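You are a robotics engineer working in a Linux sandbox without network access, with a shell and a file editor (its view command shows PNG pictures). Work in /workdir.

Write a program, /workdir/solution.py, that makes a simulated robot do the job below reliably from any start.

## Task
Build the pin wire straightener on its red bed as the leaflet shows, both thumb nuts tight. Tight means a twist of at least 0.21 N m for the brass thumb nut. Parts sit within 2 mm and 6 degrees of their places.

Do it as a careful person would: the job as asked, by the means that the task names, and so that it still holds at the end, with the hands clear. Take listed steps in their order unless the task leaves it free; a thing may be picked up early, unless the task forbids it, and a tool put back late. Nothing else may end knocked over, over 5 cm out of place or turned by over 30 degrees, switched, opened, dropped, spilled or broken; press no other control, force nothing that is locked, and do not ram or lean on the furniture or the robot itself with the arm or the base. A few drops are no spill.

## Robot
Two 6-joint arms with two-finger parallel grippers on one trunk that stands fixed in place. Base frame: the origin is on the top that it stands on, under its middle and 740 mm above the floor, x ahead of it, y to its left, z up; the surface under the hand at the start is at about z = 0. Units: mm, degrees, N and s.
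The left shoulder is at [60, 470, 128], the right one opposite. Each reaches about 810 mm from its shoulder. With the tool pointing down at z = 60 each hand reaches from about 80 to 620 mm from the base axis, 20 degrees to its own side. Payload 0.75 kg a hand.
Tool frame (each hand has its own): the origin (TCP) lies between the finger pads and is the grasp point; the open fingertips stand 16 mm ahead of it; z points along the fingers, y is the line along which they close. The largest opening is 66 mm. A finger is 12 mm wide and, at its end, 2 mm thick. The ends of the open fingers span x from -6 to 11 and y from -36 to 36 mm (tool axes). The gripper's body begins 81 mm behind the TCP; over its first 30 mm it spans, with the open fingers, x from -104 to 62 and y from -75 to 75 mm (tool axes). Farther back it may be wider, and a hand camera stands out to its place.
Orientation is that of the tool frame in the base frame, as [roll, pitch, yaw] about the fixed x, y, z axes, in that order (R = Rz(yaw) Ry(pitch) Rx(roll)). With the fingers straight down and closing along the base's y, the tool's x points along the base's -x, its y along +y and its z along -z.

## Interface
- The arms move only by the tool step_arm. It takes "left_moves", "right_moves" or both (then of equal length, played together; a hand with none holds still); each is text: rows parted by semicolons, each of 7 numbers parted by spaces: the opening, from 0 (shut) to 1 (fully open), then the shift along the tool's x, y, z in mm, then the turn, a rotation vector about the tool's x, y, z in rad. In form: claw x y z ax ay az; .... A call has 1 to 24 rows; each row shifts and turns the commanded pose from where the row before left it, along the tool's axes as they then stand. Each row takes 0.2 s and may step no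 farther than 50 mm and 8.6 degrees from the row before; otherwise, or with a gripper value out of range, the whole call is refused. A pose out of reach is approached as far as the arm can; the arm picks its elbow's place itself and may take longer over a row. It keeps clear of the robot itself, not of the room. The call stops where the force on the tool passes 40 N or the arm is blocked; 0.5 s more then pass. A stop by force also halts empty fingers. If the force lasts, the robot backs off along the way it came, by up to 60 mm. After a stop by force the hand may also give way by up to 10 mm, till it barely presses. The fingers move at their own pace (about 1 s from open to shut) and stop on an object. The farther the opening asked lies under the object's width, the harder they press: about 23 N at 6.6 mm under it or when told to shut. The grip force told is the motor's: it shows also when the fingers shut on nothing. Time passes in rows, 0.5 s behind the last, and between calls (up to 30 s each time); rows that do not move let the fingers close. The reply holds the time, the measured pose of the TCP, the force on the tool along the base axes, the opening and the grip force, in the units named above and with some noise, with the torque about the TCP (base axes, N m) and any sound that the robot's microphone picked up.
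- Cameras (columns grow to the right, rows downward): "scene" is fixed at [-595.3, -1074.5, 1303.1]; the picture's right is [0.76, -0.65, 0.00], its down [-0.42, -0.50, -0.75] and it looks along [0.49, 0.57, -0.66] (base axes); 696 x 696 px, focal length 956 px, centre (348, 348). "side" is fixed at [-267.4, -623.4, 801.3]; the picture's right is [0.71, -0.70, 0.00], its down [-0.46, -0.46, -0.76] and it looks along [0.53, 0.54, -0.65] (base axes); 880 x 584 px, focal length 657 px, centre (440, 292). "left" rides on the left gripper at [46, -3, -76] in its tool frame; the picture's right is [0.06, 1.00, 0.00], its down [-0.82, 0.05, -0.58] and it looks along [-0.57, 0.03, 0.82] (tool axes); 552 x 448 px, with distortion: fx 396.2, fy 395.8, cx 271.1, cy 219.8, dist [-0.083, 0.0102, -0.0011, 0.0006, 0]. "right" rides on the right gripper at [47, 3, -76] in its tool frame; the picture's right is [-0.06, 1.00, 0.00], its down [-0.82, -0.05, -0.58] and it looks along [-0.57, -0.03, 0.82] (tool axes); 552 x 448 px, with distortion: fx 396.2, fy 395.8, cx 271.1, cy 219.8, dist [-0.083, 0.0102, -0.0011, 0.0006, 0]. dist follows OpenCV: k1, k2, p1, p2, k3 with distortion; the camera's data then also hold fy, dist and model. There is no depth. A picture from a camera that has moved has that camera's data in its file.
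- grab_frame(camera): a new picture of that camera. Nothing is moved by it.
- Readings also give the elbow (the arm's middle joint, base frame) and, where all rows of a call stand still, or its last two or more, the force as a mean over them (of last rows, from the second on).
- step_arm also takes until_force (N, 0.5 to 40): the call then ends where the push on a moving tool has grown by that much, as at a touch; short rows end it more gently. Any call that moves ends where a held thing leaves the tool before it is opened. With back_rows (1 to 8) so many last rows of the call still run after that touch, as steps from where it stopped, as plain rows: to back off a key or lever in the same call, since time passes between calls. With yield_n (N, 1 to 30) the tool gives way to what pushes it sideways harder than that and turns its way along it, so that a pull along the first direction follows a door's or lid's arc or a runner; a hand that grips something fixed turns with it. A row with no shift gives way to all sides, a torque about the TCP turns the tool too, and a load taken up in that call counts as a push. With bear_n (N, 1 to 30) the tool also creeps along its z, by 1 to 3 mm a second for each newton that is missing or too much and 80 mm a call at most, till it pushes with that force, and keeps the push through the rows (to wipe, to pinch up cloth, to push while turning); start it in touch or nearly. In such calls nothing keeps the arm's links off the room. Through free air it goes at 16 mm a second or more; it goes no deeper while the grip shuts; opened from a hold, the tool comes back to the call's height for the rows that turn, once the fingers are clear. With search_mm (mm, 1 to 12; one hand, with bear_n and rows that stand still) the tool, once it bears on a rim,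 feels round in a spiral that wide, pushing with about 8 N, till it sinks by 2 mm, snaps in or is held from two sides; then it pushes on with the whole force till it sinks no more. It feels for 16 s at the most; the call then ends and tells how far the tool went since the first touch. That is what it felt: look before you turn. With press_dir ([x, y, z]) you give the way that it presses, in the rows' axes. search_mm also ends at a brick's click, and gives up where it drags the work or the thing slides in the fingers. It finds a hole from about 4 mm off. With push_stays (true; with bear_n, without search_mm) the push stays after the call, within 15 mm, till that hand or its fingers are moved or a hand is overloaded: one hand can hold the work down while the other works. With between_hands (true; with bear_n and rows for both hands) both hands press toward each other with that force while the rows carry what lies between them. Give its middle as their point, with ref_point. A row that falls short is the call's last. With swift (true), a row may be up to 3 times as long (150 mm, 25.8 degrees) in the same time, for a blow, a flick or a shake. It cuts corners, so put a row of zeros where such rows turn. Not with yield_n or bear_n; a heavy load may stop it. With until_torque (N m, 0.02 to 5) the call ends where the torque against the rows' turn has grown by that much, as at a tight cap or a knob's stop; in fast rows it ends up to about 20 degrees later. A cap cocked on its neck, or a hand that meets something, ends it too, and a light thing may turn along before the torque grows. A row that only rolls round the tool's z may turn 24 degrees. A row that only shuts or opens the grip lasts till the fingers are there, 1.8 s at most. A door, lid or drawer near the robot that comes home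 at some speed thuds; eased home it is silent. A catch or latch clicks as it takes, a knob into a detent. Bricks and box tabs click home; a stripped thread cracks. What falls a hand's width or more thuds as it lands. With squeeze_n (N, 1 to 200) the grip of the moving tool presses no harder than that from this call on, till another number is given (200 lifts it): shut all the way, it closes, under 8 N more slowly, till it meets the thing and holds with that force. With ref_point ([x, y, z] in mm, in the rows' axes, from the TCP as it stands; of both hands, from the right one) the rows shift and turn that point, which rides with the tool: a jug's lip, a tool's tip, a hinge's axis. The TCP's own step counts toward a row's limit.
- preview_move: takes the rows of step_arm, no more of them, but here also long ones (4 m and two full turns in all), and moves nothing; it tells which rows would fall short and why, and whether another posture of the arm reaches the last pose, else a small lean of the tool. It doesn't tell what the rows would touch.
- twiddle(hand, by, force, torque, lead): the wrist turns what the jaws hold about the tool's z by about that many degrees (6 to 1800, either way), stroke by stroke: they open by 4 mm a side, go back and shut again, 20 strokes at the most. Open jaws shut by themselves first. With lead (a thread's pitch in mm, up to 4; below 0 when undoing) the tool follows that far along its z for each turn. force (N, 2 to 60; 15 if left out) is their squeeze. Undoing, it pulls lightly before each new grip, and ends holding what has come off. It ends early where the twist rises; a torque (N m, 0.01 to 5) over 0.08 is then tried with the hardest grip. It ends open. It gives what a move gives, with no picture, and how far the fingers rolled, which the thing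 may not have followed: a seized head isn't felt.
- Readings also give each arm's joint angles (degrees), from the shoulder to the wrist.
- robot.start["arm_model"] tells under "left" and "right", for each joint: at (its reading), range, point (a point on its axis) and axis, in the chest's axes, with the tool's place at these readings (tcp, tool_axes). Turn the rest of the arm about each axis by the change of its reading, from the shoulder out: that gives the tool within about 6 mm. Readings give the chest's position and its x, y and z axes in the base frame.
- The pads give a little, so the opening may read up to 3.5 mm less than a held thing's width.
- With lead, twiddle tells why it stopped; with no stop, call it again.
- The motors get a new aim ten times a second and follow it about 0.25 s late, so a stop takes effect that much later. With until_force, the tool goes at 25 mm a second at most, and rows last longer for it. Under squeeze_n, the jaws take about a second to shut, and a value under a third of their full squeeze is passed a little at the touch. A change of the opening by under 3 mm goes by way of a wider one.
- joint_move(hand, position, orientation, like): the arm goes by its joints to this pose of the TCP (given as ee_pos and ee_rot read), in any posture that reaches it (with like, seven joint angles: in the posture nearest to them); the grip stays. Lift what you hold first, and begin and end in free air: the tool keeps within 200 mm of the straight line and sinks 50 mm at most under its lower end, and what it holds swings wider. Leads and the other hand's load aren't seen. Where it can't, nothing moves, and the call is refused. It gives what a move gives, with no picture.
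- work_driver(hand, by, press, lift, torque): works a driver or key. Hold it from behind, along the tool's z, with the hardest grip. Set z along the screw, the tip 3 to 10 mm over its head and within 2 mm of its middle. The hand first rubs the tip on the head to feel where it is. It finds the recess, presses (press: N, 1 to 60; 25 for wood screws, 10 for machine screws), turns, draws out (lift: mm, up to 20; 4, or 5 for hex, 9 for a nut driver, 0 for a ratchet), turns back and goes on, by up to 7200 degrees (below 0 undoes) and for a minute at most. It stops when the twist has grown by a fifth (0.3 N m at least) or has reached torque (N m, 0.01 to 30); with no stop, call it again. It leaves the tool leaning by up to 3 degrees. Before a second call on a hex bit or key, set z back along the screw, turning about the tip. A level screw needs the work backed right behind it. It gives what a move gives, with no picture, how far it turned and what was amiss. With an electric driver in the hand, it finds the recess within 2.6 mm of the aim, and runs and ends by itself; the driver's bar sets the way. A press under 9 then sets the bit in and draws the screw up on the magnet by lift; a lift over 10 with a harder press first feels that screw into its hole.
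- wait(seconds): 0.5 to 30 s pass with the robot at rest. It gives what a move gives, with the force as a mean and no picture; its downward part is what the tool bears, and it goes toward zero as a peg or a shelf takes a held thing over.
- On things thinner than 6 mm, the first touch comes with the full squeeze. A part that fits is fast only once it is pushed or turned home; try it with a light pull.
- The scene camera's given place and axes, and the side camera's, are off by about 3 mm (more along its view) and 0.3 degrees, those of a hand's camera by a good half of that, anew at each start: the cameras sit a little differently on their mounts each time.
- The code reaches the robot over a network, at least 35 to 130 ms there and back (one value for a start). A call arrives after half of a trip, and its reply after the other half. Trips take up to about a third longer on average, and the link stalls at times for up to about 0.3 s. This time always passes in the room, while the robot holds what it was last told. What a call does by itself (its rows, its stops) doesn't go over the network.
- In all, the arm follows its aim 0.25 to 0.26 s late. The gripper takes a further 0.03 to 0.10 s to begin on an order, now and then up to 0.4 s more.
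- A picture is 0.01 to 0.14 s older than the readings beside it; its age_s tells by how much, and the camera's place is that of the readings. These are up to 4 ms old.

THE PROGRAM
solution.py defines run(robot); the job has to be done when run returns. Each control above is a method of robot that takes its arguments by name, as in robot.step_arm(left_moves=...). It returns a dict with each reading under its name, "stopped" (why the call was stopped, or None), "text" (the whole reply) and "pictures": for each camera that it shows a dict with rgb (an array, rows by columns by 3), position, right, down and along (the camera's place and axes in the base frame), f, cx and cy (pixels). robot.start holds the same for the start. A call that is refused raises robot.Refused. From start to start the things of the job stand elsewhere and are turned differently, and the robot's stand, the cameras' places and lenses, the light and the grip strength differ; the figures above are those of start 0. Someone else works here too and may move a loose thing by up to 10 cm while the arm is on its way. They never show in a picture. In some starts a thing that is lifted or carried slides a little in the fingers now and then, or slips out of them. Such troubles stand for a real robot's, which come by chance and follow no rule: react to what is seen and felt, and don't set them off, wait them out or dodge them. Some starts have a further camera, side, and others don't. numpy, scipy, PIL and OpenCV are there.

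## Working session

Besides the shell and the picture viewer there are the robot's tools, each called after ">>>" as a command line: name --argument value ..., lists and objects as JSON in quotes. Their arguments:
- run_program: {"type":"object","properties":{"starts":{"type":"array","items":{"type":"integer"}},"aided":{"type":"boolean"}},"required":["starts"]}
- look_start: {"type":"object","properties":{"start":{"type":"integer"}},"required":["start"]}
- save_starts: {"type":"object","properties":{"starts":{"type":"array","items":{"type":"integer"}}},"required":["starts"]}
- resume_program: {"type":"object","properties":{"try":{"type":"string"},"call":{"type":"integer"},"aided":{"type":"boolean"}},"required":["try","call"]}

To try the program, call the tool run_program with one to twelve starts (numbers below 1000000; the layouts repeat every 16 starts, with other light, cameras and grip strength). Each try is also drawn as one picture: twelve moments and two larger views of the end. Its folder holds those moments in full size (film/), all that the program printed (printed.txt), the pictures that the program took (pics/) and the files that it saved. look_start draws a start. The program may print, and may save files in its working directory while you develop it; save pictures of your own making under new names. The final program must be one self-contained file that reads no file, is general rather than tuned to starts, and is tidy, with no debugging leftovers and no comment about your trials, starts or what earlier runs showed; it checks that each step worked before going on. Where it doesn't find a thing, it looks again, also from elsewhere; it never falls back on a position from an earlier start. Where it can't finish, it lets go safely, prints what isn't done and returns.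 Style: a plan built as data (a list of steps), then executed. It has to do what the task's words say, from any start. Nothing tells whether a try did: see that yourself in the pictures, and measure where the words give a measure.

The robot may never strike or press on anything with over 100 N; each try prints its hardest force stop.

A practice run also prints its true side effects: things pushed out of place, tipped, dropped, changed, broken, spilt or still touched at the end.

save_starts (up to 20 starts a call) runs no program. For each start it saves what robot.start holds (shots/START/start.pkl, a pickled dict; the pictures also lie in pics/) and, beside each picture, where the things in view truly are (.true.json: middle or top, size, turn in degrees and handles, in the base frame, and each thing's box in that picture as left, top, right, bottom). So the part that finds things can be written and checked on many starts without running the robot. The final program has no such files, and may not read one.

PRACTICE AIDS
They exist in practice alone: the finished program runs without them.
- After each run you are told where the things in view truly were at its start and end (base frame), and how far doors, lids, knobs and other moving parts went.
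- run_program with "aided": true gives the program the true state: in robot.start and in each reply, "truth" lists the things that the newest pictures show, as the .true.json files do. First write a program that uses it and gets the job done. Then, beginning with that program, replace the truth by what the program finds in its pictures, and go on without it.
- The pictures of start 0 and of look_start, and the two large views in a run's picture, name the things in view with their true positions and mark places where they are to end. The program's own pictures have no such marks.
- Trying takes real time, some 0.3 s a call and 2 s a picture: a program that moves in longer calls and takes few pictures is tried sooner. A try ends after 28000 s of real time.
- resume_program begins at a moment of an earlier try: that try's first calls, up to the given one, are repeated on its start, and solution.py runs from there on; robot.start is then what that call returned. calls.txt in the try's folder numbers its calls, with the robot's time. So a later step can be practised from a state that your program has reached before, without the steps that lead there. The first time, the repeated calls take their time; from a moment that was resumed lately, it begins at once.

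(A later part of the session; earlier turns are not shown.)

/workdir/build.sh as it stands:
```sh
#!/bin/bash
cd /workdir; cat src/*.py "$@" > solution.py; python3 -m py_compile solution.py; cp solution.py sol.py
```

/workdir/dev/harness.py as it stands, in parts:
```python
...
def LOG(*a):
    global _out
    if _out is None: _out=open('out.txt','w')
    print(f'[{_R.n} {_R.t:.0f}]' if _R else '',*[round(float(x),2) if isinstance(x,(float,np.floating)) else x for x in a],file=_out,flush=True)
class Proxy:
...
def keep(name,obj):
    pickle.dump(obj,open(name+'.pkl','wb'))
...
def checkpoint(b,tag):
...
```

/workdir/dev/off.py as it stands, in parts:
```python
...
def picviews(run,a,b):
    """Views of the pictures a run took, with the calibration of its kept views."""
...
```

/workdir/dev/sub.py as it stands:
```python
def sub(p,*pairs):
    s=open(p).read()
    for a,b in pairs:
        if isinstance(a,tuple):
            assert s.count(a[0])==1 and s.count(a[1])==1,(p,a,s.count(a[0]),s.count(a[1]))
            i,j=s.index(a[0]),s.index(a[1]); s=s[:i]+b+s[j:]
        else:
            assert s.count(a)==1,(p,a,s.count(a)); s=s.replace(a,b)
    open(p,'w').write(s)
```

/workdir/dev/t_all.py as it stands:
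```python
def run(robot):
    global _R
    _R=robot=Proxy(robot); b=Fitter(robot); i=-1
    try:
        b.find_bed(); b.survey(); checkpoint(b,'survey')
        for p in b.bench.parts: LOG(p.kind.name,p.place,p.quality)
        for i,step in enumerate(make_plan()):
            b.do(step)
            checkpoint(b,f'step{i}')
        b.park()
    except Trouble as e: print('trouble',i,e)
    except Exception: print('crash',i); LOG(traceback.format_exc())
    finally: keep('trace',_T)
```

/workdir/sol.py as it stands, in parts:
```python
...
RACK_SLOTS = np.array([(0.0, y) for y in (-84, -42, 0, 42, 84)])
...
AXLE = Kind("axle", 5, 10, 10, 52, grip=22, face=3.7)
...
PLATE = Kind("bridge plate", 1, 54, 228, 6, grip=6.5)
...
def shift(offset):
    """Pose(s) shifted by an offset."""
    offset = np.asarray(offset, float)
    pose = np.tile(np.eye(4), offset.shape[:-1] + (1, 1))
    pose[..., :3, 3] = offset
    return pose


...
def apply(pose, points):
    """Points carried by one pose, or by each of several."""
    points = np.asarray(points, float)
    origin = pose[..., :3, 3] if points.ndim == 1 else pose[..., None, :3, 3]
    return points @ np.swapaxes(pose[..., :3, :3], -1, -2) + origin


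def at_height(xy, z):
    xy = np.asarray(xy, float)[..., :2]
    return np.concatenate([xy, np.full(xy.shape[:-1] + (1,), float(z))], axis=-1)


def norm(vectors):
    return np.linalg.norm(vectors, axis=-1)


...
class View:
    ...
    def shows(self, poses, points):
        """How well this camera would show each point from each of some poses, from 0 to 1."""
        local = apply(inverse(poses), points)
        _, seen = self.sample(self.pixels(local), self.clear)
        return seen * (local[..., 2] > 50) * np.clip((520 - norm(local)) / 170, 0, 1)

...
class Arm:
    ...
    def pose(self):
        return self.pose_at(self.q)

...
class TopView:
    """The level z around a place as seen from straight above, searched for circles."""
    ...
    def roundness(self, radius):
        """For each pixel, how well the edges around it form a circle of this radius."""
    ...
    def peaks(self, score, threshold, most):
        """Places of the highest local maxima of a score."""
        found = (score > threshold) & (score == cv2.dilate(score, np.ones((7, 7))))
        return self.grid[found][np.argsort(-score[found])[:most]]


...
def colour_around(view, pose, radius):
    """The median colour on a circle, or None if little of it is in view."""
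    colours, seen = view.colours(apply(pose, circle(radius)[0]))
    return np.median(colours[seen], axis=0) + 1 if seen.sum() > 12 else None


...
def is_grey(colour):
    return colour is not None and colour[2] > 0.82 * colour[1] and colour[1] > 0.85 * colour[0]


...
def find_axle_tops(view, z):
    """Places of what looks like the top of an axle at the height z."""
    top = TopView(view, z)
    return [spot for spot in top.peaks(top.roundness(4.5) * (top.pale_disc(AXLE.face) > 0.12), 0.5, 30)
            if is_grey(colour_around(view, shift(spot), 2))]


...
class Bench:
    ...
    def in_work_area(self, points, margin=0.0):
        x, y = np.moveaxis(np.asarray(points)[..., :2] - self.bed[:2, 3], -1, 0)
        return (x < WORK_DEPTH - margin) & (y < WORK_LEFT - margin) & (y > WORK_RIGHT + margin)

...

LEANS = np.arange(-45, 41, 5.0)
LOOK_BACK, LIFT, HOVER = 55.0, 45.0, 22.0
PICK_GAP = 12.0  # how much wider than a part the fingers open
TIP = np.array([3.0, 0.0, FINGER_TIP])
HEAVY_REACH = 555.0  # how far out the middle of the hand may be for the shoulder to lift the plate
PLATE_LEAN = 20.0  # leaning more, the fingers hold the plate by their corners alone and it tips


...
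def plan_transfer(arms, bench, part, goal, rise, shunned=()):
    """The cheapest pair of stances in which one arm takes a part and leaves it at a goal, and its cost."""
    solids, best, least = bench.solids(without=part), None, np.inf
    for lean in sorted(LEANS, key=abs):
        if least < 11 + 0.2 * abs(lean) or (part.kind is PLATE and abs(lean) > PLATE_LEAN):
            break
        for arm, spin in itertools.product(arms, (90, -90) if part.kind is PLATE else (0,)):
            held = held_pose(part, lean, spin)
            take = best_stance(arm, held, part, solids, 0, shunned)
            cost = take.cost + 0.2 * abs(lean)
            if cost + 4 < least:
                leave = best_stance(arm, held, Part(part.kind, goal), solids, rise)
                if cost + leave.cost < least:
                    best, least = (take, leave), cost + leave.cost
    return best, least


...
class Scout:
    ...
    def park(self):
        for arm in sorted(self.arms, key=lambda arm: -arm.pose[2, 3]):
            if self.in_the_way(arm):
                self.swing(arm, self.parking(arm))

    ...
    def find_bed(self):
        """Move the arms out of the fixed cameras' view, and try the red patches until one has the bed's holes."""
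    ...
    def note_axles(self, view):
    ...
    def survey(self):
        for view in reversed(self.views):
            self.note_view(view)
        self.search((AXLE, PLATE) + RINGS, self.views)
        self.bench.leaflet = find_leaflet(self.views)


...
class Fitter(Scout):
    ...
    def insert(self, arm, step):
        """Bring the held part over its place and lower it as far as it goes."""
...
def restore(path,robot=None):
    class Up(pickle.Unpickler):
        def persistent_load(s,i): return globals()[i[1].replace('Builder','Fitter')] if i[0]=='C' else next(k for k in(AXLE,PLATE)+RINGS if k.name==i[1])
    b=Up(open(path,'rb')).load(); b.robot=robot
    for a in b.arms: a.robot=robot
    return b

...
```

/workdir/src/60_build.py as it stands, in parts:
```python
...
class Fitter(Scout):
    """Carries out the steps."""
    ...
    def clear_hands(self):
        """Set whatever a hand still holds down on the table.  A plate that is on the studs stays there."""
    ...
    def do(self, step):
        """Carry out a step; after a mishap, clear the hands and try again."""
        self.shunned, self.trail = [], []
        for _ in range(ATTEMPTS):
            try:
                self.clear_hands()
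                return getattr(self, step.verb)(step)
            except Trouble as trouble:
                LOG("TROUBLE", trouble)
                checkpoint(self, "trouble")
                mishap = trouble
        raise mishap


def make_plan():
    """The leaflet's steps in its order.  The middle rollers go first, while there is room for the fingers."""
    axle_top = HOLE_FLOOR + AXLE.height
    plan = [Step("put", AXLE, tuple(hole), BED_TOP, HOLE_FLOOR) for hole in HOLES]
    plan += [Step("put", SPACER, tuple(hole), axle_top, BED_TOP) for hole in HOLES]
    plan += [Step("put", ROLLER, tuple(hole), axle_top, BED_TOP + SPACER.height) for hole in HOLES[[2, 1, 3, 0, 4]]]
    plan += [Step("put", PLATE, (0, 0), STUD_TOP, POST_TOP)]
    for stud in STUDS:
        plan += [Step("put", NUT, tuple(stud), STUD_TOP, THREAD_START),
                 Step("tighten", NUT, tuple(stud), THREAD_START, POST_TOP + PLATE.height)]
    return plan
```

```bash
cd /workdir/runs; for r in 015_start{48,49,50,51,52,53,57,58,61} 014_start34; do echo == $r; grep -A60 "STEP put the bridge" $r/out.txt | grep -E "STEP|hover|in hand|STALL" | head -5 | cut -c1-170; done
```

```text
== 015_start48
[943 1158] STEP put the bridge plate at (0, 0) on the bed [ 352.45 -277.57   24.  ] 15.05 ('right', 15, 0, 0)
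[957 1176]   in hand [-0.24  0.19 -0.16] 0.95
[961 1184]   hover [ 0.09 -0.12 -0.11] [ 0.23 -0.    0.01] 0.88
[978 1199]   STALL -1.02
[984 1203]   hover [ 0.    0.25 -0.3 ] [-0.19 -0.02  0.03] 0.93
== 015_start49
[795 911] STEP put the bridge plate at (0, 0) on the bed [ 354.09 -327.46   24.  ] 11.25 ('right', 0, 0, 0)
[807 925]   in hand [ 0.23 -0.03 -0.17] 0.86
[811 933]   hover [ 0.11  0.61 -1.04] [0.51 0.01 0.08] 0.85
[829 949] STEP put the thumb nut at (0, -98) on the bed [ 225.44 -107.83   17.  ] 24.15 ('right', -40, 180, 127)
[842 968]   in hand [ 0.01 -0.24  0.  ] 0.94
== 015_start50
[712 819] STEP put the bridge plate at (0, 0) on the bed [ 395.05 -231.04   24.  ] 22.61 ('right', 29, 0, 0)
[725 836]   in hand [-0.09 -0.11 -0.1 ] 0.97
[729 844]   hover [ 0.03 -0.11  0.04] [0.09 0.02 0.1 ] 0.98
[737 851]   STALL -0.61
[743 855]   hover [ 0.07 -0.57  0.07] [-5.6  -0.    0.21] 0.9
== 015_start51
[831 1022] STEP put the bridge plate at (0, 0) on the bed [ 403.91 -331.     24.  ] 13.27 ('right', 5, 0, 0)
[843 1035]   in hand [-0.46  0.38 -1.24] 0.87
[847 1043]   hover [-0.01  0.13 -0.48] [0.37 0.01 0.1 ] 0.87
[864 1059] STEP put the thumb nut at (0, -98) on the bed [200.88  29.5   17.  ] 9.69 ('right', 0, 75, 52)
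[877 1072]   in hand [-0.5   0.64  0.  ] 0.97
== 015_start52
[787 940] STEP put the bridge plate at (0, 0) on the bed [ 403.78 -283.44   24.  ] 17.81 ('right', 20, 0, 0)
[799 954]   in hand [ 0.18 -0.21  0.82] 0.99
[803 962]   hover [ 0.01  0.08 -0.25] [ 0.34 -0.01 -0.17] 0.96
[826 983] STEP put the thumb nut at (0, -98) on the bed [176.76 -45.29  17.  ] 9.28 ('right', 0, 75, 52)
[840 996]   in hand [ 0.02 -0.23 -0.  ] 0.99
== 015_start53
[765 911] STEP put the bridge plate at (0, 0) on the bed [ 393.08 -178.23   24.  ] inf None
[779 932]   in hand [-0.53  0.22 -0.14] 0.9
[792 949] STEP put the bridge plate at (0, 0) on the bed [200.  20.   6.] 10.59 ('left', 0, 0, 0)
[808 969]   in hand [-0.11  0.06  0.18] 0.99
[813 977]   hover [0.15 0.35 0.5 ] [-0.68  0.02 -0.3 ] 0.9
== 015_start57
[772 912] STEP put the bridge plate at (0, 0) on the bed [ 403.48 -278.16   24.  ] 18.1 ('right', 20, 0, 0)
[785 929]   in hand [-0.09 -0.08  0.04] 0.97
[789 937]   hover [ 0.27  1.38 -0.8 ] [0.23 0.01 0.15] 0.82
[811 955] STEP put the thumb nut at (0, -98) on the bed [422.81 108.65  17.  ] 26.16 ('left', -35, 187, 90)
[816 971] STEP put the thumb nut at (0, -98) on the bed [438.98 115.37  17.  ] 18.25 ('left', 29, 277, 292)
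== 015_start58
[860 1045] STEP put the bridge plate at (0, 0) on the bed [ 400.77 -333.86   24.  ] 12.96 ('right', 5, 0, 0)
[873 1058]   in hand [ 0.15  0.83 -0.73] 0.9
[877 1066]   hover [ 0.27  0.54 -0.98] [0.5  0.   0.18] 0.85
[895 1082] STEP put the thumb nut at (0, -98) on the bed [233.65  34.14  17.  ] 10.48 ('right', 0, 67, 52)
[908 1093]   in hand [ 0.42 -0.26  0.  ] 0.98
== 015_start61
[884 1264] STEP put the bridge plate at (0, 0) on the bed [398.38 -73.65  24.  ] inf None
[899 1287]   in hand [ 0.44  0.59 -0.34] 0.94
[913 1306] STEP put the bridge plate at (0, 0) on the bed [220.   0.   6.] 10.75 ('left', 0, 0, 0)
[928 1325]   in hand [-0.28  0.07  0.34] 0.98
[933 1334]   hover [-0.03  0.08  0.12] [-0.04  0.02 -0.04] 0.92
== 014_start34
```

```bash
cd /workdir; python3 - <<'E'
import sys; sys.path.insert(0,'dev')
from sub import sub
sub('src/40_bench.py',
("LEANS = np.arange(-45, 41, 5.0)\n","LEANS = np.arange(-45, 41, 5.0)\nPLATE_LEANS = np.arange(-10, 21, 5.0)  # leaning more, the fingers hold the plate by their corners alone and it tips\n"),
("PLATE_LEAN = 20.0  # leaning more, the fingers hold the plate by their corners alone and it tips\n",""),
("for lean in sorted(LEANS, key=abs):\n        if least < 11 + 0.2 * abs(lean) or (part.kind is PLATE and abs(lean) > PLATE_LEAN):","for lean in sorted(PLATE_LEANS if part.kind is PLATE else LEANS, key=abs):\n        if least < 11 + 0.2 * abs(lean):"))
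E
./build.sh dev/harness.py dev/t_all.py; cd /tmp/w; python3 p.py 015_start{50,52} 014_start34
cat > q.py <<'E'
# replay the survey's axle finding offline on the pictures of earlier runs
import sys; sys.path.insert(0,'/workdir/dev')
from off import *
import sol
for run in sys.argv[1:]:
    f=glob.glob(f'/workdir/runs/{run}/ck_*_survey.pkl')[0]; n=int(f.split('ck_')[1][:4])
    b=sol.restore(f); rack=b.bench.rack; true=apply(rack,at_height(RACK_SLOTS,60))
    V=picviews(run,1,n+12); b.bench.rack=None; b.bench.parts=[p for p in b.bench.parts if p.kind is not AXLE]; b.spots={}
    hits=[];false=0; got=None
    for v in V[::-1]:
        s=[p for p in find_axle_tops(v,60) if b.bench.in_work_area(p)]
        h=sum(norm(true-p).min()<5 for p in s); false+=len(s)-h; hits.append(h)
        if b.bench.rack is None:
            b.note_axles(v)
            if b.bench.rack is not None: got=(v.n,np.round(b.bench.rack[:2,3]-rack[:2,3],1))
    print(run,len(V),''.join(map(str,hits)),'false',false,got)
E
python3 q.py 015_start{48,49,50,51,52,53,54,55,56,57,58,61}
```

```text
015_start50 direct inf None relay right 0 5+5 spot [220. -20.] 0 onward left 5 12 3.6s
015_start52 direct 18 ('right', 20) 0.3s
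014_start34 direct inf None relay right 0 5+5 spot [220. -20.] 0 onward left 5 12 4.1s
015_start48 38 02000010010002500000000000010000000000 false 58 (94, array([-0.7, -0.4]))
015_start49 35 00000000000111000000000000000000000 false 49 None
015_start50 31 0000120202000000000210000000001 false 59 None
015_start51 38 00020011000000121000000000000000000201 false 65 (84, array([-0.3,  0.6]))
015_start52 36 000140100000201100000010210000000000 false 46 (124, array([-0.7,  0.6]))
015_start53 41 00100020200000002000000000000010000000000 false 71 None
015_start54 34 0000000000111000000000020000000201 false 73 None
015_start55 29 00002011000000000000000000100 false 70 None
015_start56 31 0011200011000000000011000000202 false 53 None
015_start57 33 003100000201000000010010000000000 false 57 (92, array([ 0.7, -0.1]))Traceback (most recent call last):
  File "/tmp/w/q.py", line 7, in <module>
    b=sol.restore(f); rack=b.bench.rack; true=apply(rack,at_height(RACK_SLOTS,60))
                                              ~~~~~^^^^^^^^^^^^^^^^^^^^^^^^^^^^^^^
  File "/workdir/sol.py", line 126, in apply
    origin = pose[..., :3, 3] if points.ndim == 1 else pose[..., None, :3, 3]
                                                       ~~~~^^^^^^^^^^^^^^^^^^
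TypeError: 'NoneType' object is not subscriptable
```

```bash
cd /workdir; ls runs/015_start49/pics | grep png | tr '\n' ' ' | cut -c1-900; echo; grep -E "search|STEP" runs/015_start58/out.txt | head -40 | cut -c1-120; grep -n -A8 "def find_axle_tops" old/src_015/35_find.py; for r in runs/015_*; do echo -n "$(grep -c ' search' $r/out.txt) "; done
```

```text
000_left.png 000_right.png 000_scene.png 000_side.png 004_scene.png 005_side.png 008_right.png 012_right.png 016_right.png 020_right.png 023_right.png 027_right.png 030_right.png 034_right.png 037_right.png 041_right.png 044_right.png 049_left.png 053_left.png 057_left.png 061_left.png 064_left.png 068_left.png 071_left.png 075_left.png 078_left.png 082_left.png 085_left.png 089_left.png 092_left.png 097_right.png 1000_right.png 1006_left.png 1017_left.png 101_right.png 1021_left.png 1040_left.png 1044_left.png 105_right.png 1067_left.png 1071_left.png 1084_left.png 108_right.png 1099_left.png 1109_left.png 1117_left.png 1127_left.png 1134_left.png 113_left.png 1144_left.png 1166_left.png 117_left.png 120_left.png 126_right.png 131_right.png 135_right.png 141_left.png 144_left.png 147_left.png 151_left.png 154_left.png 158_left.png 170_left.png 177_left.png 190_left.png 195_left.png 216_

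[74 118]  search left [306.82 327.6  235.  ] 70.5 ['axle', 'spacer']
[77 123]  search left [ 60.  110.1 235. ] 50.9 ['axle']
[80 130]  search left [495.  470.1 235. ] 37.2 ['axle']
[84 142]  search right [ 270.  -469.9  235. ] 36.4 ['axle']
[87 147]  search right [ 495.  -469.9  235. ] 40.5 ['axle']
[90 153]  search right [ 114.35 -267.06  235.  ] 32.9 ['axle']
[93 159]  search right [ 420.  -469.9  235. ] 15.6 ['axle']
[97 168]  search left [202.5  223.28 235.  ] 15.6 ['axle']
[101 178]  search left [133.76 194.81 235.  ] 17.1 ['axle']
[105 187]  search left [501.67 215.1  235.  ] 16.4 ['axle']
[109 196]  search left [345.  470.1 235. ] 10.2 ['axle']
[113 207]  search right [   5.65 -267.06  235.  ] 9.3 ['axle']
[116 213]  search right [ 480.18 -357.31  235.  ] 7.6 ['axle']
[119 220]  search right [  60.  -259.9  235. ] 6.1 ['axle']
[122 228]  search right [ 60.  -34.9 235. ] 5.7 ['axle']
[126 238]  search left [570.  470.1 235. ] 5.5 ['axle']
[129 243]  search left [262.84 415.75 235.  ] 5.5 ['axle']
[132 250]  search left [501.67 215.1  235.  ] 4.9 ['axle']
[135 256]  search left [345.  470.1 235. ] 3.4 ['axle']
[139 266]  search right [ 570.  -469.9  235. ] 2.4 ['axle']
[142 271]  search right [ 270.  -469.9  235. ] 3.0 ['axle']
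[145 276]  search right [ 501.67 -214.9   235.  ] 2.2 ['axle']
[148 282]  search right [  60.  -109.9  235. ] 2.0 ['axle']
[152 293]  search left [-13.76 194.81 235.  ] 1.3 ['axle']
[155 299]  search left [480.18 357.51 235.  ] 1.8 ['axle']
[159 308]  search left [335.29 396.34 235.  ] 1.2 ['axle']
[163 319]  search left [552.62 338.1  235.  ] 1.0 ['axle']
[168 333]  search right [ 262.84 -415.55  235.  ] 0.9 ['axle']
[171 339]  search right [ 501.67 -214.9   235.  ] 0.8 ['axle']
[174 345]  search right [  60.  -259.9  235. ] 0.7 ['axle']
[177 353]  search right [315.   -28.23 235.  ] 90.1 ['axle']
[180 361]  search right [ 480.18 -357.31  235.  ] 67.4 ['axle']
[184 368]  search left [261.53 268.57 235.  ] 64.3 ['axle']
[187 373]  search left [ 60.  185.1 235. ] 59.4 ['axle']
[190 379]  search left [552.62 338.1  235.  ] 54.0 []
[190 379] STEP put the axle at (17.5, -56) on the bed [384.31 151.82  60.  ] 18.66 ('left', 34, 352, 300)
[251 436] STEP put the axle at (-17.5, -28) on the bed [384.73 193.82  60.  ] 15.84 ('left', 25, 345, 300)
[293 478] STEP put the axle at (17.5, 0) on the bed [385.15 235.82  60.  ] 15.35 ('left', 20, 337, 300)
[346 526] STEP put the axle at (-17.5, 28) on the bed [385.57 277.82  60.  ] 12.82 ('left', 9, 337, 300)
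[389 566] STEP put the axle at (17.5, 56) on the bed [385.99 319.82  60.  ] 12.25 ('left', 9, 337, 307)
179:def find_axle_tops(view, z):
180-    """Places of what looks like the top of an axle at the height z."""
181-    top = TopView(view, z)
182-    return [spot for spot in top.peaks(top.roundness(4.5), 0.5, 30)
183-            if is_grey(colour_around(view, shift(spot), 2)) and not is_grey(colour_around(view, shift(spot), 11))]
184-
185-
186-def find_axle_top(view, place, reach):
187-    """The middle of an axle's top face within reach of a place, on its level, or None."""
23 17 95 21 18 25 17 11 158 14 35 69 
```

```bash
cd /tmp/w; cat > q.py <<'E'
import sys; sys.path.insert(0,'/workdir/dev')
from off import *
import sol
def old(view,z):
    top = TopView(view, z)
    return [spot for spot in top.peaks(top.roundness(4.5), 0.5, 30) if is_grey(colour_around(view, shift(spot), 2)) and not is_grey(colour_around(view, shift(spot), 11))]
D=[]
for run in sys.argv[1:]:
    b=sol.restore(glob.glob(f'/workdir/runs/{run}/ck_*_step0.pkl')[0]); rack=b.bench.rack; true=apply(rack,at_height(RACK_SLOTS,60))
    L=open(f'/workdir/runs/{run}/out.txt').read().split('STEP')[0]; nv=L.count(' search')+L.count('bedview')
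    V=picviews(run,1,400)[:nv]; o=[]; fa=[0,0]
    for v in V:
        vis=(v.shows(v.pose[None],true)[0]>0)
        r=[]
        for i,f in enumerate((old,find_axle_tops)):
            s=[p for p in f(v,60) if b.bench.in_work_area(p)]
            h=sum(norm(true-p).min()<6 for p in s); fa[i]+=len(s)-h; r.append(h)
        if vis.sum(): o.append(f'{v.n}{v.arm.hand[0]}:{vis.sum()}/{r[0]}{r[1]}@{norm(true[vis]-v.pose[:3,3]).mean():.0f}'); D.append((run,v.n,true))
    print(run[4:],len(V),'false',fa,' '.join(o))
pickle.dump(D,open('D.pkl','wb'))
E
python3 q.py 015_start{48,49,50,51,52,53,54,55,56,57,58,61}
```

```text
start48 43 false [np.int64(67), np.int64(58)] 44l:1/11@326 49r:4/00@445 57r:3/22@398 68r:5/00@440 71r:3/00@461 75r:4/00@395 78r:4/00@390 82r:1/00@291 85r:2/00@452 94l:5/25@342 97l:3/22@288 116l:1/11@420 120l:1/11@446 123l:1/00@268 127l:1/11@308 148l:2/22@272 170l:4/34@317
start49 39 false [np.int64(91), np.int64(53)] 8r:4/00@464 16r:3/00@398 27r:5/00@438 30r:3/00@463 34r:5/00@414 37r:4/00@390 41r:1/00@289 44r:2/00@448 85l:1/11@318 89l:1/11@290 92l:1/01@298 141l:1/00@289 147l:4/34@353 154l:5/44@401
start50 33 false [np.int64(91), np.int64(59)] 7l:1/11@251 43l:1/11@336 48r:4/22@462 56r:4/00@432 67r:5/00@441 70r:3/00@464 74r:5/00@414 77r:4/00@391 81r:4/00@371 84r:2/22@452 93l:2/22@293 100l:2/22@278 103l:1/11@281 124l:3/33@277 127l:1/11@311
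start51 42 false [np.int64(103), np.int64(69)] 7r:4/11@455 15r:3/02@397 26r:5/00@435 29r:3/00@465 33r:4/00@399 36r:4/00@390 40r:1/00@287 43r:1/00@431 84l:1/11@328 88l:2/22@322 92l:1/11@436 120l:2/11@317 123l:1/01@276 134l:3/22@288 162l:3/22@273
start52 39 false [np.int64(94), np.int64(45)] 43l:1/11@333 48r:4/13@450 56r:3/11@399 67r:5/00@439 70r:3/00@461 74r:4/00@398 77r:4/00@389 81r:1/11@289 84r:1/11@432 93l:2/22@308 117l:1/11@308 124l:4/14@364 129l:1/11@298 146l:3/12@287 156l:3/22@292
start53 45 false [np.int64(98), np.int64(74)] 43l:1/11@345 48r:3/00@457 56r:4/00@446 66r:4/00@424 70r:3/00@464 73r:4/00@423 77r:3/00@367 80r:5/00@409 84r:3/00@483 97l:2/22@283 130l:3/22@294 137l:2/22@282 153l:1/11@298 161l:1/00@270 179l:1/11@277
start54 38 false [np.int64(100), np.int64(75)] 8r:4/11@445 16r:3/22@396 27r:5/00@435 30r:3/00@462 34r:4/00@393 37r:5/00@408 41r:1/00@287 44r:2/22@449 85l:1/11@323 89l:1/11@296 93l:1/01@431 138l:1/00@293 142l:1/11@273 149l:5/55@405
start55 32 false [np.int64(103), np.int64(74)] 8r:4/00@443 16r:3/11@397 23r:1/00@390 27r:5/00@432 30r:3/00@461 34r:4/10@393 37r:4/00@385 41r:1/00@287 44r:2/00@448 85l:1/11@321 89l:1/11@295 98l:2/02@298 118l:1/11@305 123l:3/22@317 127l:5/55@408
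start56 33 false [np.int64(72), np.int64(55)] 8r:4/12@457 16r:3/13@397 27r:5/00@439 30r:3/00@463 34r:4/00@397 37r:4/00@389 41r:1/11@290 44r:1/11@434 85l:1/11@325 89l:1/11@297 106l:2/02@304 109l:1/11@316 113l:1/01@429 131l:5/55@405
start57 36 false [np.int64(89), np.int64(59)] 42l:1/11@328 47r:4/00@463 55r:3/11@401 66r:5/00@438 69r:3/00@466 73r:4/00@398 76r:4/00@390 80r:1/00@291 83r:1/11@431 92l:3/22@297 116l:1/11@293 120l:4/13@357 142l:5/55@345
start58 57 false [np.int64(114), np.int64(75)] 8r:4/11@448 16r:3/02@399 27r:5/00@435 30r:3/00@466 34r:4/00@398 37r:4/00@390 41r:1/11@287 44r:1/11@431 85l:1/11@327 89l:2/22@282 92l:1/11@437 96l:4/04@367 116l:1/11@323 126l:2/11@288 151l:1/01@430 161l:4/34@357 180l:2/00@516 184l:1/11@272 193l:2/12@363 216l:4/44@298 220l:1/00@434 223l:2/12@360
start61 68 false [np.int64(124), np.int64(63)] 93l:3/33@330 120l:1/11@269 146l:1/11@287 153l:2/22@294 185l:1/00@285 193l:5/15@347 218l:4/33@262 222l:1/11@331 245l:1/00@412 257l:2/11@297 260l:4/33@268 268l:1/11@320 299l:2/22@412 303l:2/11@292 306l:4/33@267 313l:1/11@325 344l:2/22@415 347l:2/11@293 351l:4/44@268 358l:1/11@324 362l:3/33@140 376l:1/00@77
```

```bash
cd /workdir; grep -E "search|STEP" runs/015_start61/out.txt | awk '{print $1,$3,$NF}' | head -72 | tr '\n' ';' | cut -c1-2200; python3 - <<'E'
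import re,glob
for f in sorted(glob.glob('/workdir/runs/015_*/out.txt')):
    L=open(f).read()
    print(f[18:25],[ (re.findall(r'\[([-\d. ]+)\]',l)[-1].split()[-4:]) for l in L.split('\n') if '   tighten' in l])
E
```

```text
[74 search 'spacer'];[78 search 'spacer'];[81 search 'spacer'];[84 search ['axle'];[88 search ['axle'];[91 search ['axle'];[96 search ['axle'];[100 search ['axle'];[103 search ['axle'];[107 search ['axle'];[110 search ['axle'];[115 search ['axle'];[119 search ['axle'];[122 search ['axle'];[125 search ['axle'];[128 search ['axle'];[131 search ['axle'];[135 search ['axle'];[139 search ['axle'];[143 search ['axle'];[146 search ['axle'];[149 search ['axle'];[153 search ['axle'];[156 search ['axle'];[160 search ['axle'];[163 search ['axle'];[166 search ['axle'];[170 search ['axle'];[174 search ['axle'];[178 search ['axle'];[181 search ['axle'];[185 search ['axle'];[189 search ['axle'];[193 search ['axle'];[196 search ['axle'];[200 search ['axle'];[204 search ['axle'];[207 search ['axle'];[210 search ['axle'];[214 search ['axle'];[217 search ['axle'];[221 search ['axle'];[224 search ['axle'];[227 search ['axle'];[231 search ['axle'];[235 search ['axle'];[238 search ['axle'];[242 search ['axle'];[246 search ['axle'];[249 search ['axle'];[253 search ['axle'];[256 search ['axle'];[260 search ['axle'];[263 search ['axle'];[266 search ['axle'];[269 search ['axle'];[273 search ['axle'];[277 search ['axle'];[280 search ['axle'];[284 search ['axle'];[288 search ['axle'];[291 search ['axle'];[295 search ['axle'];[298 search ['axle'];[302 search ['axle'];[305 search ['axle'];[308 search ['axle'];[311 search ['axle'];[315 search [];[315 STEP 315);[355 STEP 307);[398 STEP 315);
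start48 [['0.17', '0.38', '0.42', '0.47'], ['0.21', '0.14', '0.15', '0.12'], ['0.19', '0.3', '0.4', '0.47']]
start49 [['0.3', '0.33', '0.39', '0.44'], ['0.34', '0.35', '0.37', '0.39']]
start50 []
start51 [['0.33', '0.34', '0.36', '0.39'], ['0.35', '0.34', '0.34', '0.4']]
start52 [['0.29', '0.37', '0.35', '0.37'], ['0.16', '0.32', '0.36', '0.41']]
start53 [['0.32', '0.38', '0.34', '0.36'], ['0.1', '0.32', '0.47', '0.49']]
start54 [['0.34', '0.34', '0.32', '0.41'], ['0.31', '0.33', '0.4', '0.36']]
start55 [['0.29', '0.38', '0.38', '0.33'], ['0.34', '0.33', '0.37', '0.4']]
start56 [['0.33', '0.34', '0.39', '0.36'], ['0.29', '0.37', '0.34', '0.43']]
start57 [['0.35', '0.35', '0.37', '0.4'], ['0.33', '0.35', '0.38', '0.44']]
start58 [['0.32', '0.31', '0.4', '0.41'], ['0.3', '0.33', '0.34', '0.43']]
start61 [['0.3', '0.32', '0.34', '0.46'], ['0.25', '0.38', '0.4', '0.38']]
```

```bash
cd /workdir; python3 - <<'E'
import sys; sys.path.insert(0,'dev')
from sub import sub
sub('src/60_build.py',
("""        raise mishap

""","""        raise mishap

    def withdraw(self):
        \"\"\"Leave the hands empty and clear of the work.\"\"\"
        for _ in range(3):
            try:
                self.clear_hands()
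                return self.park()
            except Trouble as trouble:
                mishap = trouble
        raise mishap

"""))
E
cat > src/70_run.py <<'E'

def run(robot):
    fitter, steps = Fitter(robot), make_plan()
    try:
        fitter.find_bed()
        fitter.survey()
        while steps:
            fitter.do(steps[0])
            steps.pop(0)
    except Trouble as trouble:
        print(f"Stopped because {trouble}. Not done: {'; '.join(map(str, steps))}.")
    try:
        fitter.withdraw()
    except Trouble as trouble:
        print(f"The hands are not clear of the work, because {trouble}.")
E
cat > dev/t_all.py <<'E'
_run=run
def run(robot):
    global _R
    _R=robot=Proxy(robot); do=Fitter.do; sv=Fitter.survey; plan=make_plan()
    def do2(b,step):
        do(b,step); checkpoint(b,f'step{plan.index(step)}')
    def sv2(b):
        sv(b); checkpoint(b,'survey')
        for p in b.bench.parts: LOG(p.kind.name,p.place,p.quality)
    Fitter.do,Fitter.survey=do2,sv2
    import builtins
    globals()['print']=lambda *a,**k: builtins.print(*a,**k) if k else builtins.print(str(a[0])[:160])
    try: _run(robot); LOG('END')
    except Exception: print('crash'); LOG(traceback.format_exc())
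    finally: keep('trace',_T)
E
./build.sh dev/harness.py dev/t_all.py; cp -r src old/src_016
```

```text
(no output)
```

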